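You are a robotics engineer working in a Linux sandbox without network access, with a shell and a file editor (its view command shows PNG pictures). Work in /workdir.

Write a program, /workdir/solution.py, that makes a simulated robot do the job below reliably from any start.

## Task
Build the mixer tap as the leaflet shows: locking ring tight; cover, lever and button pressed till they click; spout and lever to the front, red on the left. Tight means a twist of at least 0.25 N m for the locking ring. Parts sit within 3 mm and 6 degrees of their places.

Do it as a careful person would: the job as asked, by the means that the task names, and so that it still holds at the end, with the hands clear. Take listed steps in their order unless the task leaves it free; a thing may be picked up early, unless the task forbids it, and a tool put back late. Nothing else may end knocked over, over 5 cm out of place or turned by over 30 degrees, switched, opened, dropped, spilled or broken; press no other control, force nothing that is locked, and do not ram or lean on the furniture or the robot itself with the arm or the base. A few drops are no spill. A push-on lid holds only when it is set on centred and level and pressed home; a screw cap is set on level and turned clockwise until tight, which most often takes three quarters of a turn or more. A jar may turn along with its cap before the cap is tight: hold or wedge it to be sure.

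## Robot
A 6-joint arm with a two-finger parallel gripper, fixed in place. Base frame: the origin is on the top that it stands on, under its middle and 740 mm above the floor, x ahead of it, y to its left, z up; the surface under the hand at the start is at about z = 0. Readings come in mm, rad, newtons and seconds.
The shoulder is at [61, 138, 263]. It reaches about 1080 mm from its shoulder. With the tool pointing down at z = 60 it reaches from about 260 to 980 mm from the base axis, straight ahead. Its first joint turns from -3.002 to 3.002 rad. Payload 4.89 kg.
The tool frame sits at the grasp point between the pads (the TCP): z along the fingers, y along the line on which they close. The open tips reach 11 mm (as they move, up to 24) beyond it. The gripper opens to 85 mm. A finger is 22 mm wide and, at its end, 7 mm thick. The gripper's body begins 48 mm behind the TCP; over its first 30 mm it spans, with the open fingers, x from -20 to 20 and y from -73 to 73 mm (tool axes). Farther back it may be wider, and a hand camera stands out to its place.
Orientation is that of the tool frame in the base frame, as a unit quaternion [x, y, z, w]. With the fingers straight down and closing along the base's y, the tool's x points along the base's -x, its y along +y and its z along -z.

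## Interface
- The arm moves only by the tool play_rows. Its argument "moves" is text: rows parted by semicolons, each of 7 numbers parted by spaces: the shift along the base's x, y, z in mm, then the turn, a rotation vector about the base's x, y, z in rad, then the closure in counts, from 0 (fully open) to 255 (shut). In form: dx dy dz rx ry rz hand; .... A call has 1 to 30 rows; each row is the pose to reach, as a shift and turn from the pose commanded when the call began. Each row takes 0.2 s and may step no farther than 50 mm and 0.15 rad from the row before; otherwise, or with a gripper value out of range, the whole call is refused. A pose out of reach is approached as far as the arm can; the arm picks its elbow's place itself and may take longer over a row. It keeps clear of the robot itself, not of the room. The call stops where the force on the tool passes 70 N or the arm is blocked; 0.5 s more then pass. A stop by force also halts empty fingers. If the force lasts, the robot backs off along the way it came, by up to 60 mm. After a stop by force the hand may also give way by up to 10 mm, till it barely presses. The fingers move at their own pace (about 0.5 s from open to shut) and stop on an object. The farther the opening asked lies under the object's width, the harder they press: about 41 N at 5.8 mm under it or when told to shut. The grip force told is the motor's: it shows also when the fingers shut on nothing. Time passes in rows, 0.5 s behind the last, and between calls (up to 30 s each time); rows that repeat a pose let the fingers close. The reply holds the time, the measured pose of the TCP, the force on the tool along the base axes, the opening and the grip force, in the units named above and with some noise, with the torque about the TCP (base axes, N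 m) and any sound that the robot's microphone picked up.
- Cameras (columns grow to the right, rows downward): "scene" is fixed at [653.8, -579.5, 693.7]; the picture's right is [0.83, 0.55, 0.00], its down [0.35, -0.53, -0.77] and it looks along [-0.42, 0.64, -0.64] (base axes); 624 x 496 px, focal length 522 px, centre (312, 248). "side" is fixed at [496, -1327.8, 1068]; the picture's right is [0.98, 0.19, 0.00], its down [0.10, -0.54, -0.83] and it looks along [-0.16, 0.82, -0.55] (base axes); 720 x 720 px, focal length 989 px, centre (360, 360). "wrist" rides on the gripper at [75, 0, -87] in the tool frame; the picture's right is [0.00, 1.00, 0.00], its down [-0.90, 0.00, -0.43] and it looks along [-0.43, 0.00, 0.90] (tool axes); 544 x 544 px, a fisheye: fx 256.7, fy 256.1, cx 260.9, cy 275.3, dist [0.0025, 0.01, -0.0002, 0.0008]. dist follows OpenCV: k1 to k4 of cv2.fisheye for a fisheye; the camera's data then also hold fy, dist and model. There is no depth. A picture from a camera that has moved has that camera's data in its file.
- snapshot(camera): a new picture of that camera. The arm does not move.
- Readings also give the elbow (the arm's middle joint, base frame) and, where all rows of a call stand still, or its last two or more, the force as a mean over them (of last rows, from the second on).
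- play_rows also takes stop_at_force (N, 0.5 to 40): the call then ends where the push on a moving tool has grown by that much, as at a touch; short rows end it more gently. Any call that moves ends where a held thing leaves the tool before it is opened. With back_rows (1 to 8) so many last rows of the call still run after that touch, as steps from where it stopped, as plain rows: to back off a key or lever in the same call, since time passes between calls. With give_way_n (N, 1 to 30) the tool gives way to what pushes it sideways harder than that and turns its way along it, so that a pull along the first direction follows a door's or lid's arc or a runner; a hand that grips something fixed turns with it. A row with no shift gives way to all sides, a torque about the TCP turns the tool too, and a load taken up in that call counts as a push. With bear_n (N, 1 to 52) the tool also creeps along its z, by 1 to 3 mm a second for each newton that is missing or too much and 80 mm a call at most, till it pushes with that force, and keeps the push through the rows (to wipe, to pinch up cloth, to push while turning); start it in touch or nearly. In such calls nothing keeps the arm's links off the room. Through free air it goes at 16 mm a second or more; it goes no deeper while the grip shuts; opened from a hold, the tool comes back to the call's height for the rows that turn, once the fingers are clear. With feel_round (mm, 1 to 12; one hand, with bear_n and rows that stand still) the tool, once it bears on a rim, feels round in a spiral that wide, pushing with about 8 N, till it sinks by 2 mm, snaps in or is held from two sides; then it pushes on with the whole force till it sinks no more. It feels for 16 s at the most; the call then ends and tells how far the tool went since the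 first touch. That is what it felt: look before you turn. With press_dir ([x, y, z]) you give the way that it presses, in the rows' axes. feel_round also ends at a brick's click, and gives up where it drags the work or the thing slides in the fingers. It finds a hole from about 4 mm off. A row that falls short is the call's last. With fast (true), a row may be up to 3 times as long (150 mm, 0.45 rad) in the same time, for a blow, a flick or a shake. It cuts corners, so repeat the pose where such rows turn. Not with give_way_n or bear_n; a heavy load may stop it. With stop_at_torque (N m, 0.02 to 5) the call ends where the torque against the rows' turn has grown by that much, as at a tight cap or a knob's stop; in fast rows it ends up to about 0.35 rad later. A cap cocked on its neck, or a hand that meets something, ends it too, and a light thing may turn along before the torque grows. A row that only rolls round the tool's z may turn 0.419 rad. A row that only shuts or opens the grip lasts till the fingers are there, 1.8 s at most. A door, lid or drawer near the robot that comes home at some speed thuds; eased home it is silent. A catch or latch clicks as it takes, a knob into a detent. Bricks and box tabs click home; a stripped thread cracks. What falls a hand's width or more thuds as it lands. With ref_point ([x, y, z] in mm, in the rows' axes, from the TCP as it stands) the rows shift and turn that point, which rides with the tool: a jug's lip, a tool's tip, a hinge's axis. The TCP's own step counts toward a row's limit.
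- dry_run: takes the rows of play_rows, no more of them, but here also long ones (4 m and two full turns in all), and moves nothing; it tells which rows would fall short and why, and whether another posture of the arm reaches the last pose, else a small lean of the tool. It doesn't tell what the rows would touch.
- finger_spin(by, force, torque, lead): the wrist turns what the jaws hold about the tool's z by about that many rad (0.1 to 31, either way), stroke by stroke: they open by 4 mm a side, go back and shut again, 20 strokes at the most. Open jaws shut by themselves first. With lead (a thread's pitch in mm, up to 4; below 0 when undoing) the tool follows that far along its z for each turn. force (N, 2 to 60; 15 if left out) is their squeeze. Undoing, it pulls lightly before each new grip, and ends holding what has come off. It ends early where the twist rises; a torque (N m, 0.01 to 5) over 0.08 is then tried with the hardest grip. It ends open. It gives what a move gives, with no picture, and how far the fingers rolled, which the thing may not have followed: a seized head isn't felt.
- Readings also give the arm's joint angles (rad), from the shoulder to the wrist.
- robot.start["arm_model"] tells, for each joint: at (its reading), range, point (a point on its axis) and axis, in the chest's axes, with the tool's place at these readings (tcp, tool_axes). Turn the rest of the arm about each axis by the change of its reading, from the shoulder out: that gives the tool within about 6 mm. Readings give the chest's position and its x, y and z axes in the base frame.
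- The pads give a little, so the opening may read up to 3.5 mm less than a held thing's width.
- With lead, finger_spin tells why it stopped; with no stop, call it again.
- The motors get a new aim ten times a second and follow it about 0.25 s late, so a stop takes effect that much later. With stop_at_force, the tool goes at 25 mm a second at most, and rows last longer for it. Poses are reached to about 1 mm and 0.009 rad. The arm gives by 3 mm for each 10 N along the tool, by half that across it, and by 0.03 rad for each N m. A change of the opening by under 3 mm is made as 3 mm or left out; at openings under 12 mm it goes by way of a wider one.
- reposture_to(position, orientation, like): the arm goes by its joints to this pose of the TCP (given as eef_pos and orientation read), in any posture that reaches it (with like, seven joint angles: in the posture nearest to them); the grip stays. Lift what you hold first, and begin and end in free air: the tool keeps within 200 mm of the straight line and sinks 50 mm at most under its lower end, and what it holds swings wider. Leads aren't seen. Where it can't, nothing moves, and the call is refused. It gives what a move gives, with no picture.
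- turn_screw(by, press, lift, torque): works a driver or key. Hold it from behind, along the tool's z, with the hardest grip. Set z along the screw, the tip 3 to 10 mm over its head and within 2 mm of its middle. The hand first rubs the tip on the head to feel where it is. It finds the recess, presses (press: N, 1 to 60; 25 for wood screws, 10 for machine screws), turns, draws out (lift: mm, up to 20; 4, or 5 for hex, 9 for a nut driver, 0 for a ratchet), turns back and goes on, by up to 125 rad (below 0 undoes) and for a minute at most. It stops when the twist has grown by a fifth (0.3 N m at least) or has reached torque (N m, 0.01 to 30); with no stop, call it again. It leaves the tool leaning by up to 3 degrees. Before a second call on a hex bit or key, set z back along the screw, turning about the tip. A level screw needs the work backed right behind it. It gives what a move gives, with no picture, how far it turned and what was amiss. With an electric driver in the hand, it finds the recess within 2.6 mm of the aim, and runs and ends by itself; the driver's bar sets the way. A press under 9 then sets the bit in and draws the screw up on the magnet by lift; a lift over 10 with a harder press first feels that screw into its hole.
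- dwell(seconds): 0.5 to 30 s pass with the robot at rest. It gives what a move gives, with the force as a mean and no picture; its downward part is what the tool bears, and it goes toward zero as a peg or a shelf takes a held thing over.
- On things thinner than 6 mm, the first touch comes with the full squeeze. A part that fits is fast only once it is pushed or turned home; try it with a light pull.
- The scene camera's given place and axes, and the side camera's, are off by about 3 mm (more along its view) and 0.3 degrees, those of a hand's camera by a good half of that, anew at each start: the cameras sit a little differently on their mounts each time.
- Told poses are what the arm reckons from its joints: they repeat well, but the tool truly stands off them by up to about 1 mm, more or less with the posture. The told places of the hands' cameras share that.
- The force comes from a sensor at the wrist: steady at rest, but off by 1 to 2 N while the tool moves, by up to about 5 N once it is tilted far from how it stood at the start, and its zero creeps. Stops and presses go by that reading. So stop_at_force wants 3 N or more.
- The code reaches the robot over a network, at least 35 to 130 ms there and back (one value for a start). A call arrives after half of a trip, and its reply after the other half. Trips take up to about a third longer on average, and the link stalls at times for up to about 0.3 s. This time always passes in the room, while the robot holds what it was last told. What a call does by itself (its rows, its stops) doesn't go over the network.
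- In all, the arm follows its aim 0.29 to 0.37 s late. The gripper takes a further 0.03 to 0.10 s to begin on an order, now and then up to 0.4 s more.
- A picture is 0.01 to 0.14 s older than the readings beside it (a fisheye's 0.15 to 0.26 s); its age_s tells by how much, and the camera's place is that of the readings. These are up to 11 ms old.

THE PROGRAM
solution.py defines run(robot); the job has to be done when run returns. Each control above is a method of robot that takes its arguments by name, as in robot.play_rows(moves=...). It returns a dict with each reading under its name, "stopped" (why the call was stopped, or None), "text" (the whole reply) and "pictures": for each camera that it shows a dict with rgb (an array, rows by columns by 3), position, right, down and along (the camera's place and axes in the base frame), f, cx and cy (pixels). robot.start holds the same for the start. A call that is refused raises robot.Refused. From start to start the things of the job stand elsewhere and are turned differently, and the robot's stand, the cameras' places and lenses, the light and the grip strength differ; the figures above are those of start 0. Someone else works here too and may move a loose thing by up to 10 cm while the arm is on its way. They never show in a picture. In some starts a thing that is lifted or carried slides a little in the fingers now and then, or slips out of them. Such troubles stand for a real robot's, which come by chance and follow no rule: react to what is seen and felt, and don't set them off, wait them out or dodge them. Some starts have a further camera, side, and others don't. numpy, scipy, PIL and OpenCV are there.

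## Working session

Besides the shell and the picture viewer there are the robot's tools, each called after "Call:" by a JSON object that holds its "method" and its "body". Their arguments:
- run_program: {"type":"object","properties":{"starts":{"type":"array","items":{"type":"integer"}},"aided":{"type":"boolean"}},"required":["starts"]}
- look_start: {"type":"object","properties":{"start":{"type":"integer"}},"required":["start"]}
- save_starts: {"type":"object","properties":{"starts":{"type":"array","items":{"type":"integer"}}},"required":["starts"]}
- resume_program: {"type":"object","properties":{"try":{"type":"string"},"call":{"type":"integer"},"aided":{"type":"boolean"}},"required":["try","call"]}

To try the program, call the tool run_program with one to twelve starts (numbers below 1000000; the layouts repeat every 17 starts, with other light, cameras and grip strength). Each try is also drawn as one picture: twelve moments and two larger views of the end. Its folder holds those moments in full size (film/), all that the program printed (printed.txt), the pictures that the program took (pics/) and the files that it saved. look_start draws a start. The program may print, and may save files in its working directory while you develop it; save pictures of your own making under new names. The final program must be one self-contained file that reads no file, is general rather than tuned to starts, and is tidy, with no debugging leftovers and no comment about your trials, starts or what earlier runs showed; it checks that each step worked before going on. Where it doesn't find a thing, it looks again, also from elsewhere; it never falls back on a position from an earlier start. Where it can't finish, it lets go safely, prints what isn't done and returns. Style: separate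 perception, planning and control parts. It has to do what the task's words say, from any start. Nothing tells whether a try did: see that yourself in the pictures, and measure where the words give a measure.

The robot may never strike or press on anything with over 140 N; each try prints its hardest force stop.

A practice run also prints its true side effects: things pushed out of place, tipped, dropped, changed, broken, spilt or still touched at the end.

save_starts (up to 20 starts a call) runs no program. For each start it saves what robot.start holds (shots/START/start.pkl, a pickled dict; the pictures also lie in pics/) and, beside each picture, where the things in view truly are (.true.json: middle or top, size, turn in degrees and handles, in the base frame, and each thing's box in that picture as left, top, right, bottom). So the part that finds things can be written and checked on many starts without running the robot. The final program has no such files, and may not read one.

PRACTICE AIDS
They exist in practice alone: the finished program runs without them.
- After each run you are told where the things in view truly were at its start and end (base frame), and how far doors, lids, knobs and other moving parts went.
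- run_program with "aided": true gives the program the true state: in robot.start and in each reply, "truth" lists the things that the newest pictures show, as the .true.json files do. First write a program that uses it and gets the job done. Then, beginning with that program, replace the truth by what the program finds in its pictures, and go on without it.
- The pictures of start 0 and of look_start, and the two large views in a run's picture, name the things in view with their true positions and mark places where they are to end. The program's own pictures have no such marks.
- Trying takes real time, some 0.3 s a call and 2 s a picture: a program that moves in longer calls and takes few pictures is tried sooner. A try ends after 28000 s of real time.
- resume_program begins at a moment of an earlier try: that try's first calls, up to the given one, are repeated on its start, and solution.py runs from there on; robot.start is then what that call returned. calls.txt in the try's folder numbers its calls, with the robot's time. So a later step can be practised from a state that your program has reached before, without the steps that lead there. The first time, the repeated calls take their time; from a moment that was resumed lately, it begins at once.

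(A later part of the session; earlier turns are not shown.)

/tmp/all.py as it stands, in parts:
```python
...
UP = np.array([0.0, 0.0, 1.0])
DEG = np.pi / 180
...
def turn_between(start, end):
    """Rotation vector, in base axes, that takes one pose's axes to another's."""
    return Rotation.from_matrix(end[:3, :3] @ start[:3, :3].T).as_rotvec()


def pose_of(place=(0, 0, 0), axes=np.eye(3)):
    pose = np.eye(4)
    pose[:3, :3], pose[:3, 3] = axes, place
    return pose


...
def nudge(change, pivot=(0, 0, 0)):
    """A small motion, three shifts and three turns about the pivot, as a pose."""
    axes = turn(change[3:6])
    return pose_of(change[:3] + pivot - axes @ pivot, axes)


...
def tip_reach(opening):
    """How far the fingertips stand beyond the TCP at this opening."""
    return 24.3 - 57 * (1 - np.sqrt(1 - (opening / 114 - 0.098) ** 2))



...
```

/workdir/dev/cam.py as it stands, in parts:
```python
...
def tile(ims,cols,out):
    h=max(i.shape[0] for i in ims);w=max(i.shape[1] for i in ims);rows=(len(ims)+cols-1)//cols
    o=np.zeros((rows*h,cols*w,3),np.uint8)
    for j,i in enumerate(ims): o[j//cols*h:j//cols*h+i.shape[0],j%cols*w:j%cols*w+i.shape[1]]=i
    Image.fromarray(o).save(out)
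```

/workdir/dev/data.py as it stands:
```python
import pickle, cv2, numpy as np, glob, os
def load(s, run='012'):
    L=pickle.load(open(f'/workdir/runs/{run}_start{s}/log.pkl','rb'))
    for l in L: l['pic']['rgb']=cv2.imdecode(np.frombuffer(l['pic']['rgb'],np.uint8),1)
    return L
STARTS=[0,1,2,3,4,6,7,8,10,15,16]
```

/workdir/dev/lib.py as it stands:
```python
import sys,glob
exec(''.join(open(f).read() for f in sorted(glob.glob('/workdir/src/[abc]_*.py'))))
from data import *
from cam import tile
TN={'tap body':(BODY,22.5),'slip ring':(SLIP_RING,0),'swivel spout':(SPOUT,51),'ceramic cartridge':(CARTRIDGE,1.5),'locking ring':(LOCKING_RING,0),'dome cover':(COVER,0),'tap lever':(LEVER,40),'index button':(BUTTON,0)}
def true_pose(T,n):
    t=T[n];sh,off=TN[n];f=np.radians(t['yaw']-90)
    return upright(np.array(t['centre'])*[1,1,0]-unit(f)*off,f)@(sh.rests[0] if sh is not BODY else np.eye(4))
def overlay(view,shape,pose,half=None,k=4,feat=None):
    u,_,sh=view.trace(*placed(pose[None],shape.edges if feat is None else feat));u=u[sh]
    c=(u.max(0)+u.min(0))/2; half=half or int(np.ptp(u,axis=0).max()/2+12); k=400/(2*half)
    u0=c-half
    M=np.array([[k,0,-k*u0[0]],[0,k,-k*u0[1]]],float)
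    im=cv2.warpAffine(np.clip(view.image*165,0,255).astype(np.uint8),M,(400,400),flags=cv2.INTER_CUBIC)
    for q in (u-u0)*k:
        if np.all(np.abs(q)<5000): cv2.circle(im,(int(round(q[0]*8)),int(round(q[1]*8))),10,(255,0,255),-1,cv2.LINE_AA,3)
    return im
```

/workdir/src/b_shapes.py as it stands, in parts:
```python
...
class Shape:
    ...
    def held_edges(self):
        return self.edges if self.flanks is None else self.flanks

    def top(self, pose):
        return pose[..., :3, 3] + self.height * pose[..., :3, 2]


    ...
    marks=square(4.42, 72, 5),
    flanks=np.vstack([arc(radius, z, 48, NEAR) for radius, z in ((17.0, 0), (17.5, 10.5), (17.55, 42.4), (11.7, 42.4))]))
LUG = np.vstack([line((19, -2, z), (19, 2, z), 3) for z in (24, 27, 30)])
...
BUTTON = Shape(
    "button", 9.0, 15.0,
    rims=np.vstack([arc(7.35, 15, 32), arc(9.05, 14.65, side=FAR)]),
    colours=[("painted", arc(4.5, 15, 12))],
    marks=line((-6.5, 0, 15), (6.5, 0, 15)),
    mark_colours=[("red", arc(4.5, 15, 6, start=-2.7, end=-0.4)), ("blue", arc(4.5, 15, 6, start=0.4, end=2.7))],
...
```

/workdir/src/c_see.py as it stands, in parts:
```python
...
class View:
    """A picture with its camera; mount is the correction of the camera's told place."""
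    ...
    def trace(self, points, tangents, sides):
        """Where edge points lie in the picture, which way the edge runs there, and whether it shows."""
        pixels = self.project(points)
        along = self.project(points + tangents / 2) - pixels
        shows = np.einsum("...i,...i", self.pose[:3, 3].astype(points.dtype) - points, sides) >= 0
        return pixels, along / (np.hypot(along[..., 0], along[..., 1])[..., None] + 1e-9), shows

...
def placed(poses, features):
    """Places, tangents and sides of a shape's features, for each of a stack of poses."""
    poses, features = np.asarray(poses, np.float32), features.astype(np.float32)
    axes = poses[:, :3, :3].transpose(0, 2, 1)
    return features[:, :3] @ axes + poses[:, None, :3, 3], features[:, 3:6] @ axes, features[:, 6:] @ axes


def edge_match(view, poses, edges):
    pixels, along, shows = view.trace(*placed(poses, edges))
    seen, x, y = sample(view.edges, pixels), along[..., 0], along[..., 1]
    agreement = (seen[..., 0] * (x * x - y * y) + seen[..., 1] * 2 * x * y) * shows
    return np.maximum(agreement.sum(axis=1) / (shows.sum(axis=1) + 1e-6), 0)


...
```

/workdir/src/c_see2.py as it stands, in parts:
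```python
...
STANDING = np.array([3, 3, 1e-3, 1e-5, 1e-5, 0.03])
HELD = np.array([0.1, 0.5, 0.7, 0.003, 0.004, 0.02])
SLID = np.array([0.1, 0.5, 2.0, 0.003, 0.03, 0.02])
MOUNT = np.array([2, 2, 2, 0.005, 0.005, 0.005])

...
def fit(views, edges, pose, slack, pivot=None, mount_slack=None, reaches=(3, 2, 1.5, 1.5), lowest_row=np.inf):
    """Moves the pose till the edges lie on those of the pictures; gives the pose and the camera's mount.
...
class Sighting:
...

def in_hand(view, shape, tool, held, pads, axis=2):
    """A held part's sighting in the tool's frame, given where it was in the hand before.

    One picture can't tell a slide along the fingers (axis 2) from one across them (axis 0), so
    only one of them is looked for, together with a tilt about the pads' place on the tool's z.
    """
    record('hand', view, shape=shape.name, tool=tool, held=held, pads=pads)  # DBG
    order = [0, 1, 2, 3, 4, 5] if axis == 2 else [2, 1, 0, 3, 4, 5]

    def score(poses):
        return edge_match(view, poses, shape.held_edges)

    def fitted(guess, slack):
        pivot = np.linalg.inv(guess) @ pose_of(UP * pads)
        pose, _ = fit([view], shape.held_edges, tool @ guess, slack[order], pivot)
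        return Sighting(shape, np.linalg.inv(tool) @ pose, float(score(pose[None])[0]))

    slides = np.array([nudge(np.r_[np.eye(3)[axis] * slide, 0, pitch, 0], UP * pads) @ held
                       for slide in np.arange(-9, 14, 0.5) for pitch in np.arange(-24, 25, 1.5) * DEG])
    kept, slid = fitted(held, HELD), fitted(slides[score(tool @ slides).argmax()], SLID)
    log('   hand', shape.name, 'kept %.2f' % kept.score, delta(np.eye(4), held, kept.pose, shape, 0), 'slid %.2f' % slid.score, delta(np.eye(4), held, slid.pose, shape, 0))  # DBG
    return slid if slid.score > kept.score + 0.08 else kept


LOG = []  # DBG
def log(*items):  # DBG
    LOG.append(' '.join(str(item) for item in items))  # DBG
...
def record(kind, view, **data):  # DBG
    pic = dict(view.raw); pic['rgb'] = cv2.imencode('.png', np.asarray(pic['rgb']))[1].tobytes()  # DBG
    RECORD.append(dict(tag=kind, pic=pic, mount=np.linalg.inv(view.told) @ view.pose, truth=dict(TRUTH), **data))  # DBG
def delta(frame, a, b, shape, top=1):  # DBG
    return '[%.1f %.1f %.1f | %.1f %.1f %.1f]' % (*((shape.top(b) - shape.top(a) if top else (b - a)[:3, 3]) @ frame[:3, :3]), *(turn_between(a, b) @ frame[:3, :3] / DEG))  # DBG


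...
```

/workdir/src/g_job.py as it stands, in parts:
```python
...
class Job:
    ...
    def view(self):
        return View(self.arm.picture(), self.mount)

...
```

```bash
cd /workdir; sed -i 's/((17.0, 0), (17.5, 10.5)/((16.75, 0), (17.4, 10.5)/' src/b_shapes.py; cd dev; cat > t13.py <<'EOF'
from lib import *
import lib
SH={sh.name:sh for n,(sh,_) in TN.items()}
P={'slip ring':(53,1.5),'spout':(52,19),'cartridge':(9.2,54),'locking ring':(50,8),'cover':(58.5,6),'lever':(39.5,7),'button':(17.9,9)}
rng=np.random.default_rng(0)
for name,(w,tips) in P.items():
  sh=SH[name]; pads=tip_reach(w)-(sh.height-tips)/2
  print(name)
  for s in (18,19,20,23,25,26,32):
    ls=[l for l in load(s,'014') if l['tag']=='hand' and l['shape']==name]
    if not ls: continue
    l=ls[0]; v=View(l['pic'],l['mount'])
    base=in_hand(v,sh,l['tool'],l['held'],pads); txt=LOG[-1].split(name)[1]
    errs=[]
    for z,p in ((2,0),(5,0),(0,5),(4,-8)):
        h=nudge(np.r_[0,0,-z,0,-p*DEG,0],UP*pads)@l['held']
        r=in_hand(v,sh,l['tool'],h,pads)
        d=(r.pose-base.pose)[:3,3]; errs.append('%.1f,%.1f,%.0f'%(d[0],d[2],turn_between(base.pose,r.pose)[1]/DEG))
    print('  ',s,txt,' '.join(errs))
EOF
time python3 t13.py
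```

```text
slip ring
   18  kept 0.53 [0.0 0.6 0.3 | -0.1 -0.0 0.0] slid 0.59 [0.8 0.2 3.3 | 0.0 10.1 -0.2] 0.5,3.6,10 -0.1,4.4,9 0.3,0.9,4 0.7,3.3,10
   19  kept 0.66 [0.1 -0.0 -1.0 | -0.0 -0.4 -0.1] slid 0.68 [-0.1 -0.0 -0.9 | -0.0 -1.9 -0.0] 0.0,-0.1,0 -0.1,-0.0,-1 -0.5,0.8,-4 0.4,-0.6,-0
   20  kept 0.66 [0.1 -0.6 0.1 | 0.1 -0.3 -0.0] slid 0.68 [-0.1 -0.6 0.3 | 0.1 -1.6 0.0] 0.1,-0.1,0 -0.1,0.1,-1 -0.4,1.1,-4 0.5,-0.5,-1
   23  kept 0.58 [-0.0 -0.6 -1.1 | 0.1 0.0 -0.0] slid 0.57 [0.7 -0.4 1.5 | -0.0 7.6 0.1] 0.0,-0.4,-0 0.2,-2.1,-0 -0.4,1.3,-5 0.8,2.7,8
   25  kept 0.70 [-0.1 -0.2 -2.3 | -0.0 0.1 0.0] slid 0.70 [-0.0 -0.2 -2.6 | -0.0 0.4 0.0] 0.0,-0.2,0 0.1,-0.4,0 0.1,-0.2,0 0.6,-0.9,1
   26  kept 0.62 [-0.0 -0.5 -1.3 | 0.0 -0.2 -0.0] slid 0.62 [-0.1 -0.5 -1.3 | 0.0 -0.5 -0.0] 0.0,-0.1,0 0.1,-0.1,-0 -0.4,0.9,-5 0.6,-0.8,0
   32  kept 0.66 [0.0 -0.5 -0.7 | 0.0 -0.3 -0.0] slid 0.69 [-0.2 -0.5 -0.6 | 0.0 -2.1 0.0] 0.0,-0.1,0 0.0,-0.2,-1 -0.5,0.9,-5 0.5,-0.6,-0
spout
   18  kept 0.70 [-0.0 0.2 0.3 | -0.0 0.1 0.0] slid 0.69 [0.6 0.4 0.2 | -0.1 1.0 -0.2] -0.1,-2.1,-0 0.5,0.0,1 0.6,-0.1,1 1.1,-0.5,1
   19  kept 0.21 [-0.2 -0.1 1.0 | -0.1 -0.4 -0.1] slid 0.50 [-11.7 -0.4 5.2 | 0.0 -19.4 -0.1] 3.4,0.6,5 3.4,0.0,4 3.4,0.9,6 3.8,-0.2,4
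   20  kept 0.27 [-0.0 0.2 1.7 | -0.0 -0.1 -0.8] slid 0.65 [-11.2 -0.4 4.1 | 0.0 -18.5 0.2] -1.1,-4.7,-3 1.5,-4.4,0 -0.0,0.1,0 3.3,-0.6,3
   23  kept 0.69 [-0.3 -0.4 0.2 | -0.1 -0.4 0.3] slid 0.71 [0.7 -0.5 -0.1 | 0.1 1.0 0.1] 1.0,-0.3,1 1.0,-0.3,1 -2.6,0.1,-4 1.4,-0.6,1
   25  kept 0.24 [-0.0 0.1 1.1 | 0.1 -0.1 -0.3] slid 0.65 [-9.0 0.3 7.6 | -0.0 -14.7 -0.4] -0.5,-4.1,-2 -3.2,-6.7,-9 -0.0,0.1,0 -0.7,-1.6,-3
   26  kept 0.76 [-0.2 -0.3 0.6 | 0.0 -0.1 0.1] slid 0.75 [-0.5 -0.4 0.7 | 0.0 -0.7 0.1] -0.3,0.1,-1 -0.3,0.1,-1 0.8,-0.2,1 3.0,1.2,4
   32  kept 0.72 [-0.2 -0.4 0.5 | -0.1 -0.1 0.1] slid 0.70 [1.2 -0.3 0.1 | -0.0 2.0 0.4] 1.4,-0.4,2 1.3,-0.3,2 -2.8,0.4,-5 1.8,-0.7,2
cartridge
   18  kept 0.65 [-0.1 0.5 0.2 | -0.0 -0.1 -0.0] slid 0.79 [-27.6 0.6 -3.0 | -0.2 -25.7 -0.7] 0.7,-1.5,-0 1.8,-3.7,-0 -3.5,0.9,-4 41.7,-3.4,39
   19  kept 0.63 [-0.1 -0.2 0.8 | -0.0 -0.1 -0.0] slid 0.78 [-27.3 -0.3 -2.5 | 0.1 -25.7 0.2] 0.8,-1.6,-0 2.0,-3.9,-0 -3.2,0.7,-3 42.8,-3.9,40
   20  kept 0.56 [-1.0 -0.7 -3.2 | 0.1 -0.8 0.0] slid 0.75 [-27.3 -0.5 -6.6 | 0.0 -25.8 0.0] 0.8,-1.6,-0 2.0,-4.0,-0 -0.1,13.7,-0 46.0,-5.6,44
   23  kept 0.61 [-0.6 -1.0 -1.5 | 0.2 -0.4 0.0] slid 0.76 [-28.0 -1.3 -4.9 | 0.3 -26.2 1.0] 0.7,-1.4,-0 2.0,-3.9,-0 -0.1,0.1,-0 46.8,-5.4,44
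   25  kept 0.65 [-0.7 -0.4 -1.5 | -0.0 -0.5 0.0] slid 0.65 [-0.9 -0.4 -1.4 | 0.0 -0.8 0.0] 0.2,-0.4,0 0.4,-1.1,0 -29.8,-2.5,-28 0.2,-1.2,-1
   26  kept 0.67 [-0.3 -0.6 -0.8 | 0.0 -0.3 -0.0] slid 0.78 [-27.2 -0.6 -4.8 | 0.1 -25.8 0.3] 0.8,-1.6,-0 1.9,-3.8,-0 -3.3,0.8,-3 27.1,2.8,25
   32  kept 0.67 [0.3 -0.7 1.5 | 0.0 0.2 0.0] slid 0.80 [-27.6 -0.7 -0.3 | 0.2 -25.6 0.6] 0.7,-1.6,-0 1.9,-3.9,-0 -3.3,0.4,-3 28.2,0.8,26
locking ring
   18  kept 0.67 [-0.0 0.5 -0.5 | -0.1 0.1 -0.0] slid 0.67 [0.1 0.5 -0.5 | -0.1 0.3 -0.0] 0.0,-0.1,0 0.1,-0.1,0 0.1,-0.1,0 0.8,-0.7,1
   19  kept 0.78 [0.0 0.1 -0.0 | 0.0 -0.1 0.0] slid 0.78 [-0.3 0.0 -0.0 | 0.0 -0.9 0.0] 0.0,-0.1,-0 0.0,-0.2,-0 -1.6,-0.6,-5 0.7,-0.6,0
   20  kept 0.71 [0.0 -0.7 -0.7 | -0.0 0.0 -0.0] slid 0.71 [0.1 -0.8 -0.8 | -0.0 0.1 -0.0] 0.1,-0.1,0 0.1,-0.1,0 0.1,-0.1,0 0.8,-0.6,1
   23  kept 0.70 [-0.0 -0.6 -0.6 | -0.0 0.2 0.0] slid 0.70 [0.2 -0.7 -0.7 | -0.0 0.8 0.0] 0.0,-0.2,0 0.2,-0.1,1 0.3,-0.2,1 0.9,-0.7,1
   25  kept 0.72 [-0.0 -0.4 0.1 | 0.0 0.1 0.2] slid 0.72 [0.2 -0.4 0.0 | 0.0 0.7 0.1] 0.0,-0.1,0 0.3,-0.1,1 -1.5,-0.1,-5 1.1,-0.7,2
   26  kept 0.73 [0.1 -0.8 0.6 | -0.0 0.2 -0.0] slid 0.73 [0.3 -0.8 0.6 | -0.0 0.8 -0.0] 0.0,-0.1,-0 0.2,-0.0,1 0.2,-0.0,1 0.9,-0.5,1
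   32  kept 0.56 [0.1 0.1 1.3 | 0.0 -0.1 0.3] slid 0.64 [-3.0 -0.2 0.3 | 0.0 -9.8 -0.0] -0.3,-0.9,-2 1.0,-1.0,-0 1.5,0.3,5 1.3,-1.3,-0
cover
   18  kept 0.61 [0.0 0.3 0.7 | -0.0 0.0 0.0] slid 0.61 [-0.1 0.2 0.8 | -0.0 -0.3 -0.0] 0.1,-0.2,0 -0.1,0.1,-0 -0.1,0.1,-0 0.6,-0.4,0
   19  kept 0.66 [0.0 -0.1 0.6 | -0.0 0.1 0.0] slid 0.66 [0.2 -0.0 0.6 | -0.0 0.5 0.0] 0.0,-0.2,0 -0.1,0.1,0 0.1,-0.1,0 0.7,-0.5,1
   20  kept 0.62 [0.0 -0.3 -0.0 | 0.1 0.1 0.0] slid 0.62 [0.1 -0.3 -0.1 | 0.1 0.4 -0.0] 0.0,-0.1,0 0.1,-0.0,0 0.1,-0.0,0 0.7,-0.5,1
   23  kept 0.69 [0.0 -0.5 -0.3 | 0.1 0.1 0.0] slid 0.70 [0.2 -0.6 -0.4 | 0.1 0.7 0.0] 0.1,-0.2,0 0.2,-0.1,1 0.2,-0.2,1 0.9,-0.7,1
   25  kept 0.67 [0.0 -0.3 0.1 | -0.0 -0.1 -0.0] slid 0.67 [-0.0 -0.4 0.1 | -0.0 -0.1 -0.0] 0.0,-0.1,-0 -0.0,0.0,-0 -0.0,-0.0,-0 0.7,-0.6,0
   26  kept 0.75 [0.0 -0.8 0.3 | -0.0 -0.0 0.0] slid 0.75 [-0.0 -0.7 0.3 | -0.0 -0.0 0.0] 0.0,-0.1,0 -0.0,0.0,-0 -0.0,0.0,-0 0.7,-0.5,1
   32  kept 0.63 [0.0 -0.4 0.3 | 0.0 -0.1 -0.0] slid 0.63 [-0.1 -0.3 0.3 | -0.0 -0.2 0.0] 0.0,-0.1,0 -0.1,0.0,-0 -0.1,0.1,-0 0.6,-0.5,0
lever
   18  kept 0.76 [0.1 0.8 -0.5 | -0.0 0.0 -0.2] slid 0.72 [0.8 0.3 -0.8 | -0.0 2.9 -0.2] -0.0,-0.2,-0 0.7,-0.3,3 0.7,-0.3,3 1.1,-0.8,3
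   19  kept 0.68 [0.0 -0.3 1.1 | -0.0 0.1 -0.1] slid 0.73 [-0.5 -0.3 2.8 | 0.0 -1.6 -0.0] -0.5,1.6,-2 -0.4,1.3,-2 -0.6,1.7,-2 0.2,0.7,-2
   20  kept 0.58 [-0.2 0.4 -0.7 | -0.0 -0.1 -0.3] slid 0.62 [0.1 -0.6 -2.6 | -0.0 0.4 0.0] 0.1,-1.9,0 0.2,-1.9,1 -0.3,-1.8,-1 0.7,-2.4,0
   23  kept 0.60 [0.0 -0.7 -0.9 | 0.1 -0.0 0.5] slid 0.57 [0.1 -0.3 -0.8 | 0.0 0.4 -0.2] 0.0,-0.0,0 0.3,0.3,1 0.1,0.1,0 1.1,-0.6,2
   25  kept 0.42 [-0.0 0.6 -0.3 | -0.0 -0.1 -0.3] slid 0.41 [2.4 0.7 2.1 | -0.1 7.2 1.2] -0.0,-0.4,0 0.4,1.3,3 -1.6,-0.5,-5 1.1,0.3,3
   26  kept 0.80 [-0.1 -0.4 -0.7 | 0.0 -0.1 -0.3] slid 0.79 [0.1 -0.5 -0.8 | -0.0 0.6 -0.2] 0.3,-0.4,0 0.2,-0.1,1 0.2,-0.1,1 0.8,-0.7,0
   32  kept 0.49 [0.1 -0.5 1.1 | -0.1 0.1 -0.1] slid 0.59 [-3.3 0.7 4.7 | -0.1 -11.2 -0.5] 0.2,-0.3,-0 0.9,-0.9,-0 -0.0,-0.0,-0 1.2,-1.2,-0
button
   18  kept 0.74 [-0.0 0.1 -0.8 | 0.0 -0.0 0.2] slid 0.75 [0.9 0.1 0.0 | 0.0 4.4 0.2] 0.0,-0.4,-0 0.1,-1.0,-0 0.9,0.8,4 1.1,0.7,5
   19  kept 0.67 [-0.0 -0.2 -1.4 | 0.0 -0.0 0.0] slid 0.64 [-0.0 -0.2 -2.0 | -0.0 -0.6 0.3] 0.0,-0.6,-0 0.1,-0.9,-0 -1.0,-0.6,-5 0.5,-1.0,0
   20  kept 0.67 [-0.1 -0.7 -2.3 | -0.0 -0.1 0.1] slid 0.72 [1.4 -0.6 -1.1 | -0.0 6.0 0.1] 0.1,-0.2,-0 0.7,1.9,5 1.4,1.1,6 1.5,1.1,6
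   23  kept 0.70 [-0.1 -1.2 -1.8 | 0.0 -0.0 -0.1] slid 0.71 [0.5 -1.2 -2.1 | -0.0 1.6 0.0] 0.0,-0.2,-0 0.1,-0.4,-0 0.4,-0.3,1 0.8,-0.5,2
   25  kept 0.43 [-0.0 -1.0 -0.2 | -0.0 -0.1 0.1] slid 0.77 [0.8 -1.0 -2.7 | -0.0 3.5 -0.2] -0.8,-0.5,-4 -0.7,-1.1,-4 0.1,0.0,0 0.3,-0.3,0
   26  kept 0.56 [-0.0 0.4 -1.4 | 0.0 0.1 0.1] slid 0.62 [0.1 0.7 -2.2 | 0.0 0.1 0.2] 0.0,-0.8,-0 0.1,-1.3,-0 -1.1,-0.7,-5 0.6,-1.4,0
   32  kept 0.68 [0.0 -0.1 0.5 | -0.0 0.0 -0.8] slid 0.68 [0.7 -0.0 1.1 | 0.0 3.4 -0.9] 0.0,-0.9,-0 0.1,1.1,3 0.6,0.6,3 0.8,0.4,4
real	0m29.270s
user	0m29.290s
sys	0m0.260s
```

```bash
cd /workdir/dev; cat > t14.py <<'EOF'
from lib import *
SH={sh.name:sh for n,(sh,_) in TN.items()}
P={'slip ring':(53,1.5),'spout':(52,19),'cartridge':(9.2,54),'locking ring':(50,8),'cover':(58.5,6),'lever':(39.5,7),'button':(17.9,9)}
ims=[];ims2=[]
for s,name in ((32,'lever'),(25,'lever'),(32,'locking ring'),(18,'slip ring')):
    sh=SH[name];w,tips=P[name]; pads=tip_reach(w)-(sh.height-tips)/2
    l=[l for l in load(s,'014') if l['tag']=='hand' and l['shape']==name][0]; v=View(l['pic'],l['mount'])
    r=in_hand(v,sh,l['tool'],l['held'],pads)
    ims.append(overlay(v,sh,l['tool']@l['held'])); ims2.append(overlay(v,sh,l['tool']@r.pose))
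tile(ims+ims2,4,'/tmp/a.png')
EOF
python3 t14.py; awk '/STEP lever/{f=1} /STEP button/{f=0} f' ../runs/014_start32/printed.txt | grep -v '^      ' | head -5;  awk '/STEP lever/{f=1} /STEP button/{f=0} f' ../runs/014_start25/printed.txt | grep -v '^      ' | head -5
```

```text
STEP lever
   spot lever 0.75 [ 331.9 -202.9   37.9] tilt 0.7 [1.0 -1.7 -0.3 | -0.2 0.6 -0.9]
   grip yaw 0 lean 0 room 48.5
   both 0.68 [ 332.  -202.7   37.5] tilt 1.5 [0.1 0.2 -0.4 | -0.9 1.4 -0.3]
   TRUTH tap lever [373.0, -197.0, 30.0] -> [343.0, 168.0, 182.0] yaw 98.0 -92.0 tilt 0
STEP lever
   spot lever 0.66 [  78.4 -352.7   35.5] tilt 1.4 [-0.3 -1.2 -1.9 | 0.4 -1.0 -0.0]
   grip yaw 150 lean 11 room 69.3
   both 0.78 [  79.1 -352.5   32.9] tilt 2.2 [0.6 0.2 -2.6 | -0.5 -0.7 -0.0]
   TRUTH tap lever [118.0, -347.0, 30.0] -> [479.0, -315.0, 187.0] yaw 97.0 -180.0 tilt 0
```

View /tmp/a.png

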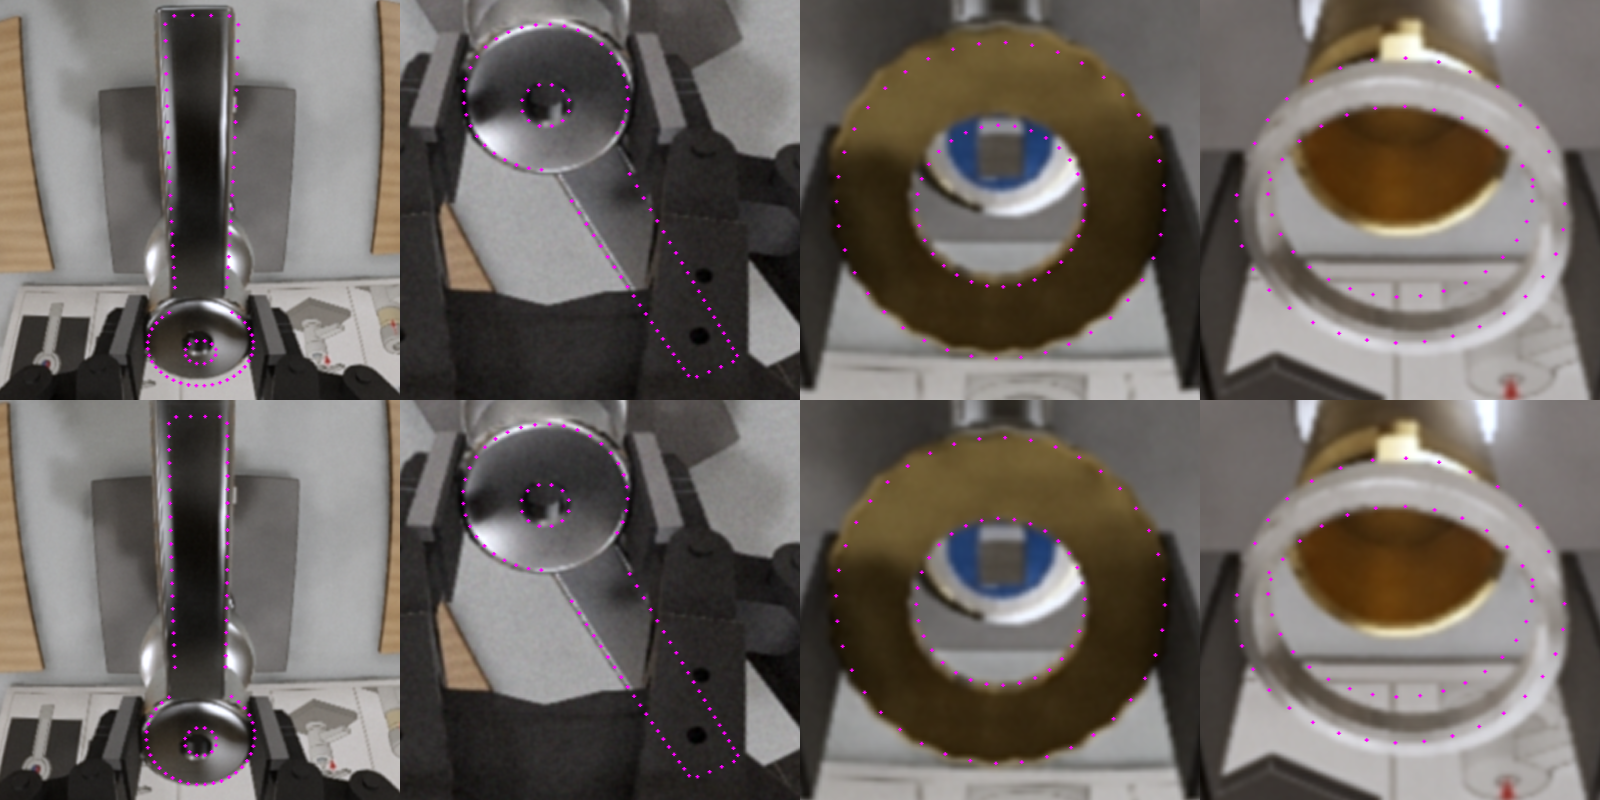

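```bash
cd /workdir; python3 - <<'EOF'
p='src/c_see2.py'; s=open(p).read()
s=s.replace('''HELD = np.array([0.1, 0.5, 0.7, 0.003, 0.004, 0.02])
SLID = np.array([0.1, 0.5, 2.0, 0.003, 0.03, 0.02])
''','''HELD = np.array([0.15, 0.3, 0.15, 0.003, 0.003, 0.015])
SLID = np.array([0.15, 0.3, 0.5, 0.003, 0.02, 0.015])
''')
a=s.index('def in_hand'); b=s.index('LOG = []')
s=s[:a]+'''def in_hand(view, shape, tool, held, pads, slide):
    """A held part's sighting in the tool's frame, given where it was in the hand before.

    One picture doesn't tell how far off the part is. So it is taken to have either shifted a little
    across the line of sight, or else slid in the given direction and tipped about the pads' middle.
    """
    record('hand', view, shape=shape.name, tool=tool, held=held, pads=pads)  # DBG
    edges = shape.held_edges[view.trace(*placed([tool @ held], shape.held_edges))[2][0]] * (np.arange(9) < 6)

    def best(changes, slack):
        guesses = np.array([nudge(change, pads) @ held for change in changes])
        sizes = np.linalg.norm(np.array(changes) / [10, 10, 10, 0.3, 0.3, 0.3], axis=1)
        guess = guesses[(edge_match(view, tool @ guesses, edges) - 0.05 * sizes).argmax()]
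        pose, _ = fit([view], edges, tool @ guess, slack, np.linalg.inv(guess) @ pose_of(pads), reaches=(1.5, 1.5))
        return Sighting(shape, np.linalg.inv(tool) @ pose, float(edge_match(view, pose[None], edges)[0]))

    closing = np.array([0.0, 1.0, 0.0])
    across = np.cross(closing, shape.top(held) - (np.linalg.inv(tool) @ view.pose)[:3, 3])
    across /= np.linalg.norm(across)
    twists = [held[:3, 2] * angle * DEG for angle in (range(-4, 5) if shape.bar_tip or shape is BUTTON else [0])]
    kept = best([np.r_[across * shift + closing * side, twist] for shift in np.arange(-2, 2.1, 0.4)
                 for side in np.arange(-1.2, 1.3, 0.4) for twist in twists], HELD)
    slid = best([np.r_[slide * shift + closing * side, closing * pitch] for shift in np.arange(-9, 14, 0.5)
                 for side in (-0.6, 0, 0.6) for pitch in np.arange(-21, 22, 1.5) * DEG], SLID)
    log('   hand', shape.name, 'kept %.2f' % kept.score, delta(np.eye(4), held, kept.pose, shape, 0), 'slid %.2f' % slid.score, delta(np.eye(4), held, slid.pose, shape, 0))  # DBG
    return slid if slid.score > kept.score + 0.06 else kept


'''+s[b:]
open(p,'w').write(s)
EOF
cd dev; sed -i 's/pads=tip_reach(w)-(sh.height-tips)\/2/pads=UP*(tip_reach(w)-(sh.height-tips)\/2)/; s/l\[.held.\],pads)/l["held"],pads,-l["held"][:3,2])/; s/h,pads)/h,pads,-h[:3,2])/; s/UP\*pads)@/pads)@/' t13.py; time python3 t13.py
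```

```text
slip ring
   18  kept 0.53 [0.1 0.7 0.1 | -0.1 0.0 -0.1] slid 0.59 [0.3 0.5 1.3 | -0.1 4.0 0.1] -0.0,1.6,4 -0.2,1.9,4 -1.2,-0.5,-5 1.0,0.0,5
   19  kept 0.63 [-0.2 -0.0 -0.5 | -0.0 -0.3 -0.0] slid 0.66 [-0.1 -0.0 -0.9 | -0.0 -1.8 -0.0] 0.7,-1.2,0 1.8,-3.1,0 -0.3,0.4,-5 0.9,-1.4,-0
   20  kept 0.67 [0.3 -0.7 0.0 | 0.0 -0.2 -0.0] slid 0.68 [-0.2 -0.7 0.4 | 0.0 -1.9 0.0] 0.8,-1.2,0 -0.2,0.1,-1 -0.1,0.4,-5 0.6,-1.0,-0
   23  kept 0.58 [-0.6 -0.7 -0.5 | 0.1 -0.1 0.0] slid 0.59 [-0.0 -0.6 -1.4 | 0.1 -0.0 0.0] 0.8,-1.3,0 1.8,-3.5,0 0.6,-1.0,0 2.9,-2.3,8
   25  kept 0.70 [-1.2 -0.2 -1.0 | -0.0 -0.2 0.1] slid 0.70 [-0.1 -0.2 -2.5 | -0.0 0.4 0.0] 0.8,-1.2,0 1.9,-3.2,0 -0.2,0.4,-5 1.7,-2.2,1
   26  kept 0.62 [-0.6 -0.6 -0.6 | 0.0 -0.2 0.1] slid 0.64 [-0.1 -0.6 -1.3 | 0.0 -0.5 -0.0] 0.8,-1.1,0 2.0,-3.1,0 -0.3,0.4,-5 1.2,-1.7,1
   32  kept 0.65 [-0.2 -0.5 -0.4 | 0.0 -0.2 0.0] slid 0.69 [-0.2 -0.5 -0.6 | 0.0 -2.3 0.0] 0.9,-1.1,0 1.9,-3.3,0 -0.2,0.4,-5 1.0,-1.5,-1
spout
   18  kept 0.71 [0.0 0.1 0.1 | -0.0 0.1 0.1] slid 0.70 [0.5 0.2 0.2 | -0.1 1.0 -0.1] 1.0,-1.0,0 0.5,0.0,1 0.5,0.0,1 2.4,-0.7,3
   19  kept 0.27 [1.3 0.4 1.3 | 0.0 0.0 -1.9] slid 0.52 [-11.0 -0.6 5.4 | -0.0 -18.3 -0.3] 2.3,0.2,3 2.8,-0.5,3 -0.9,0.4,-0 4.4,-1.4,3
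   20  kept 0.46 [1.3 0.5 1.2 | -0.1 -0.1 4.4] slid 0.67 [-12.3 1.1 0.6 | -0.1 -20.6 -0.4] -0.0,-1.0,-1 2.8,-1.2,2 -0.6,-0.1,-1 6.7,2.2,7
   23  kept 0.75 [-0.4 -0.7 0.1 | 0.0 -0.2 -0.1] slid 0.74 [-0.4 -0.8 0.1 | -0.0 -0.7 -0.0] 1.6,-1.0,1 0.1,-0.1,-1 0.1,0.0,-0 1.8,-0.8,1
   25  kept 0.41 [1.5 1.4 1.5 | -0.1 -0.0 -3.2] slid 0.66 [-9.0 0.2 7.6 | -0.1 -14.7 -0.3] -0.5,-4.1,-2 -0.1,-5.1,-3 -0.3,0.8,1 3.6,-4.9,2
   26  kept 0.79 [0.2 -0.6 0.3 | -0.0 -0.0 -0.2] slid 0.78 [0.6 -0.5 0.4 | 0.0 0.8 -0.1] 1.1,-0.9,0 0.5,-0.0,1 0.4,0.1,1 1.2,-0.6,1
   32  kept 0.73 [0.1 -0.8 0.2 | -0.1 0.2 0.9] slid 0.72 [-0.3 -0.5 0.5 | -0.1 -0.1 0.1] 1.0,-1.1,0 -0.4,0.3,-0 1.1,-0.2,2 1.8,-0.7,2
cartridge
   18  kept 0.65 [-0.1 0.6 0.0 | 0.0 -0.1 -0.0] slid 0.65 [-0.2 0.5 0.2 | 0.0 -0.2 -0.0] 0.5,-1.5,-0 1.3,-3.6,-0 -0.1,0.2,-0 14.1,-6.3,13
   19  kept 0.63 [0.2 -0.2 0.1 | -0.0 -0.0 -0.0] slid 0.63 [-0.1 -0.2 0.9 | -0.0 -0.2 -0.0] 0.5,-1.5,-0 1.3,-3.7,-0 -0.6,1.2,-0 16.2,-6.9,16
   20  kept 0.57 [-1.7 -0.7 -1.1 | 0.0 -0.2 0.1] slid 0.58 [-1.7 -0.7 -2.7 | 0.0 -1.4 -0.0] 0.6,-1.5,-0 1.4,-3.8,-0 -0.5,-1.4,-2 20.4,-10.6,19
   23  kept 0.61 [-0.9 -1.0 -0.6 | 0.1 -0.1 0.1] slid 0.61 [-0.9 -1.0 -1.1 | 0.1 -0.7 0.0] 0.6,-1.5,-0 1.3,-3.7,-0 -0.1,-0.3,-1 19.5,-9.1,18
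   25  kept 0.65 [-1.0 -0.3 -0.7 | 0.0 -0.2 0.0] slid 0.65 [-1.0 -0.3 -1.3 | 0.0 -0.9 0.0] 0.6,-1.5,-0 1.4,-3.5,-0 -0.1,-0.7,-1 0.5,-2.3,-1
   26  kept 0.67 [-0.5 -0.6 -0.4 | -0.0 -0.0 0.0] slid 0.67 [-0.6 -0.6 -0.5 | 0.0 -0.5 -0.0] 0.6,-1.5,-0 1.4,-3.7,-0 0.2,-0.8,-0 0.5,-2.0,-1
   32  kept 0.67 [0.7 -0.7 0.5 | 0.0 0.0 0.0] slid 0.67 [0.3 -0.7 1.7 | 0.0 0.3 0.0] 0.5,-1.4,-0 1.4,-4.0,0 -0.5,1.7,0 12.4,-5.3,12
locking ring
   18  kept 0.67 [-0.2 0.5 -0.2 | -0.1 0.0 -0.0] slid 0.67 [0.1 0.4 -0.4 | -0.1 0.3 -0.0] 1.1,-1.1,-0 0.3,-0.4,0 0.4,-0.4,0 1.4,-1.3,1
   19  kept 0.78 [0.1 0.1 -0.0 | -0.0 -0.1 0.0] slid 0.78 [-0.2 0.1 -0.0 | 0.0 -0.9 0.0] 0.9,-1.1,0 -1.7,0.5,-3 -1.8,-0.3,-5 0.3,-0.4,-0
   20  kept 0.71 [-0.3 -0.7 -0.3 | -0.0 -0.1 0.0] slid 0.71 [0.0 -0.7 -0.7 | -0.0 0.1 -0.0] 0.9,-1.1,0 0.4,-0.5,0 0.5,-0.6,0 1.4,-1.3,1
   23  kept 0.70 [-0.4 -0.6 -0.2 | -0.0 0.1 -0.0] slid 0.70 [0.3 -0.7 -0.7 | -0.0 0.9 0.0] 1.0,-1.2,0 0.6,-0.5,1 -1.3,-0.1,-5 1.7,-1.4,2
   25  kept 0.72 [-0.0 -0.4 0.0 | 0.0 0.1 0.1] slid 0.72 [0.2 -0.6 -0.0 | 0.0 0.7 0.0] 1.1,-1.1,-0 -1.4,0.9,-2 -1.6,-0.2,-5 0.8,-0.4,2
   26  kept 0.72 [0.3 -0.9 0.3 | -0.0 0.1 0.0] slid 0.72 [0.3 -0.8 0.5 | -0.0 0.8 0.0] 1.0,-1.1,-0 -0.1,0.3,1 -0.2,0.5,1 1.1,-0.6,2
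   32  kept 0.69 [1.5 -0.2 1.0 | -0.0 -0.0 0.0] slid 0.61 [-3.9 -0.0 -1.8 | -0.0 -13.0 -0.0] 0.2,-1.7,0 -7.3,-4.3,-20 -1.9,-0.8,-5 -5.2,-2.0,-13
cover
   18  kept 0.60 [0.4 0.2 0.4 | -0.0 0.0 0.0] slid 0.61 [0.1 0.2 0.6 | -0.0 0.2 0.0] -0.3,0.3,0 -0.3,0.3,0 -0.6,0.5,-1 0.9,-0.6,1
   19  kept 0.64 [0.4 -0.0 0.3 | -0.0 0.1 -0.0] slid 0.66 [0.2 -0.0 0.5 | -0.0 0.6 0.0] -0.2,0.3,0 -0.4,0.4,0 -0.2,0.2,1 1.0,-0.7,1
   20  kept 0.62 [0.0 -0.4 -0.0 | 0.1 0.0 0.0] slid 0.62 [-0.0 -0.7 -0.0 | -0.1 -0.1 0.0] 1.1,-1.1,0 -0.0,-0.0,-0 0.2,-0.2,1 1.3,-1.0,2
   23  kept 0.70 [-0.3 -0.9 -0.2 | -0.0 0.1 0.0] slid 0.70 [0.2 -0.9 -0.4 | -0.0 0.7 -0.0] 1.2,-0.9,-0 0.4,-0.2,1 0.3,-0.1,-0 1.5,-1.1,1
   25  kept 0.67 [0.0 -0.5 -0.0 | -0.1 -0.0 0.0] slid 0.67 [0.0 -0.5 0.0 | -0.0 -0.0 0.0] 1.1,-0.9,0 0.0,0.0,-0 -0.0,0.0,-0 1.1,-0.8,1
   26  kept 0.75 [0.1 -0.8 0.1 | -0.0 0.0 0.0] slid 0.75 [0.0 -0.8 0.2 | -0.0 0.0 0.0] 1.1,-0.9,0 -0.1,0.2,-0 -0.1,0.2,-0 1.1,-0.7,1
   32  kept 0.63 [0.2 -0.3 0.2 | 0.0 0.0 -0.0] slid 0.63 [-0.1 -0.5 0.3 | -0.0 -0.2 0.0] 0.9,-1.0,0 -0.3,0.1,-0 -0.3,0.1,-0 1.0,-0.9,1
lever
   18  kept 0.76 [-0.1 0.6 -0.3 | 0.0 0.1 -0.1] slid 0.76 [0.1 0.9 -0.5 | -0.0 -0.1 -0.2] 0.6,-0.9,-0 0.2,-0.2,-0 -1.7,-0.0,-5 1.0,-0.9,-0
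   19  kept 0.77 [1.6 -0.4 1.2 | 0.1 0.1 -0.1] slid 0.74 [0.6 -0.6 2.4 | 0.0 1.8 -0.0] -1.0,1.3,2 -2.7,1.3,-5 -1.9,-0.1,-5 0.3,-0.1,2
   20  kept 0.69 [-1.2 -0.8 -1.1 | 0.1 -0.2 0.9] slid 0.61 [-0.2 -0.4 -2.6 | -0.0 -0.7 0.2] 0.7,-1.1,0 2.6,-2.8,0 -2.0,-0.2,-5 1.7,-2.1,-0
   23  kept 0.72 [-0.4 -0.7 -0.3 | -0.0 -0.1 -1.1] slid 0.60 [0.0 -0.5 -0.8 | -0.0 0.0 -0.2] 1.1,-1.1,0 2.2,-3.1,0 -1.9,-0.2,-5 4.3,-2.6,8
   25  kept 0.46 [-0.5 0.8 -0.3 | 0.2 0.0 -1.3] slid 0.41 [-0.4 0.5 -0.9 | -0.1 -2.0 0.5] 1.1,-1.0,-0 2.0,-3.3,-0 -2.1,-0.6,-5 4.7,-2.1,8
   26  kept 0.81 [-0.2 -0.5 -0.5 | 0.0 -0.1 -0.3] slid 0.79 [0.0 -0.5 -0.7 | -0.0 0.6 -0.2] 0.9,-0.9,0 0.3,-0.2,1 -1.7,0.1,-5 1.0,-0.9,0
   32  kept 0.78 [1.9 -1.3 1.4 | -0.0 0.2 -0.0] slid 0.68 [0.7 -0.8 3.1 | -0.0 2.3 -0.0] -1.2,1.8,2 -3.0,1.9,-6 -1.7,0.0,-5 -0.0,0.7,2
button
   18  kept 0.75 [-0.3 0.1 -0.3 | 0.0 -0.0 1.5] slid 0.76 [0.7 0.1 -0.2 | 0.0 3.2 0.1] 0.9,-1.4,0 0.9,0.7,4 1.3,0.1,4 3.8,-2.5,8
   19  kept 0.68 [-0.7 -0.2 -0.5 | 0.0 -0.0 1.6] slid 0.68 [0.3 -0.1 -1.1 | -0.0 1.2 0.0] 0.9,-1.4,-0 2.2,-3.4,-0 -1.2,-0.2,-5 4.0,-2.4,8
   20  kept 0.70 [-0.9 -0.7 -0.6 | -0.0 0.0 0.6] slid 0.72 [1.3 -0.7 -1.3 | -0.0 5.4 0.1] 1.9,-0.5,5 1.6,0.0,5 2.5,-1.0,6 3.8,-2.8,8
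   23  kept 0.71 [-0.8 -1.2 -0.6 | 0.2 -0.0 0.6] slid 0.72 [0.5 -1.1 -1.5 | -0.0 2.8 0.1] 0.8,-1.4,-0 2.3,-3.3,0 1.1,-1.1,2 3.6,-3.3,8
   25  kept 0.79 [-1.5 -1.0 -1.1 | 0.0 -0.0 -1.4] slid 0.77 [0.8 -1.0 -2.8 | -0.0 3.5 -0.1] 0.9,-1.4,-0 2.3,-3.4,0 -1.4,-0.3,-5 3.9,-2.4,8
   26  kept 0.61 [-1.0 0.8 -0.7 | 0.0 -0.0 0.0] slid 0.61 [0.3 0.7 -2.0 | 0.0 1.0 0.2] 0.9,-1.4,-0 2.2,-3.4,-0 -1.3,-0.2,-5 3.8,-2.7,8
   32  kept 0.67 [0.3 -0.1 0.2 | -0.0 0.0 -0.3] slid 0.69 [0.7 -0.0 1.0 | -0.0 3.3 -0.5] 0.7,-1.5,-0 0.0,1.3,3 0.4,0.8,3 1.5,0.1,5
real	0m41.799s
user	0m41.644s
sys	0m0.580s
```

```bash
cd /workdir; python3 - <<'EOF'
import glob,json,collections
Z=collections.defaultdict(collections.Counter)
for f in glob.glob('shots/*/pics/*true.json'):
    d=json.load(open(f))
    d=d if isinstance(d,list) else d.get('things',d)
    for t in d: Z[t['name']][(t['centre'][2],t.get('tilt'))]+=1
for k,v in Z.items(): print(k,dict(v))
EOF
grep -h "index button" runs/012_start*/printed.txt | head -3; grep -h 'spot button\|spot slip' runs/01[34]_start*/printed.txt | cut -c1-70
```

```text
slip ring {(19.0, 0): 51}
swivel spout {(35.0, 3): 51}
ceramic cartridge {(44.0, 0): 51}
locking ring {(21.0, 0): 51}
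dome cover {(23.0, 0): 51}
tap lever {(30.0, 0): 51}
index button {(16.0, 0): 51}
leaflet {(133.0, 0): 48}
spout board {(19.0, 0): 27}
tap body {(53.0, 0): 48}
lever board {(11.0, 0): 24}
index button [ 319. -108.    0.] r 281 ['............', '.....ooooo..', '..........oo']
MOVED index button [307.0, -176.0, 19.0] {'name': 'tap lever', 'centre': [301.0, -176.0, 19.0], 'size': [40.0, 120.0, 43.0], 'yaw': 92.0, 'tilt': 24, 'foot_top_z': [-25.0, 63.0]}
index button [385. -54.   0.] r 329 ['oooooooooooo']
   spot slip ring 0.92 [213.4 326.8  23. ] tilt 0.9 [1.0 -0.3 -0.1 | -
   spot button 0.92 [ 393.9 -270.9   24.3] tilt 0.3 [0.1 0.1 0.7 | -0.
   spot button 0.91 [ 394.1 -271.    24.5] tilt 0.3 [0.2 -0.2 0.2 | -0
   spot button 0.91 [ 393.8 -270.9   24.5] tilt 0.4 [-0.3 0.1 -0.0 | -
   spot button 0.92 [ 393.9 -271.1   24.5] tilt 0.5 [0.1 -0.2 0.0 | -0
   spot button 0.92 [ 394.  -271.    24.6] tilt 0.6 [0.1 0.1 0.1 | -0.
   spot button 0.91 [ 394.2 -271.    24.7] tilt 0.8 [0.2 0.0 0.1 | -0.
   spot slip ring 0.93 [ -9.3 345.1  22.9] tilt 0.8 [-0.3 0.6 -0.8 | -
   spot slip ring 0.93 [214.3 236.5  23.2] tilt 0.6 [0.7 0.4 -0.3 | -1
   spot button 0.93 [ 239.9 -507.7   23.9] tilt 0.7 [0.5 0.3 1.7 | 0.1
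   spot slip ring 0.93 [225.9 401.5  22.8] tilt 0.4 [0.5 0.1 -0.4 | -0
   spot button 0.93 [ 255.4 -309.2   23.7] tilt 0.4 [3.8 -0.8 1.3 | 0.
   spot slip ring 0.93 [ -9.  363.7  23.5] tilt 1.0 [0.3 0.4 -0.4 | -0
   spot button 0.92 [395.5  34.3  23.8] tilt 0.2 [-0.7 -0.4 1.5 | 0.0 
   spot slip ring 0.92 [ 847.4 -214.7   22.7] tilt 0.9 [0.3 0.2 -0.1 |
   spot button 0.91 [ 236.5 -214.6   22.7] tilt 0.9 [-0.5 -0.1 0.8 | -
   spot slip ring 0.93 [ 832.1 -216.4   22.8] tilt 1.3 [0.4 -0.2 -0.3 
   spot button 0.93 [ 210.5 -323.8   23.4] tilt 0.2 [0.4 -0.0 1.1 | 0.
   spot slip ring 0.95 [230.9 854.8  23.1] tilt 0.8 [0.5 0.0 0.1 | -0.
   spot button 0.94 [404.5 179.1  23.9] tilt 0.4 [0.4 0.6 1.6 | -0.1 -
   spot slip ring 0.93 [252.2 524.8  23.4] tilt 0.4 [0.2 0.8 -0.0 | -0
   spot button 0.92 [428.3 -93.5  23.8] tilt 0.4 [2.8 -1.3 0.4 | 0.1 -
```

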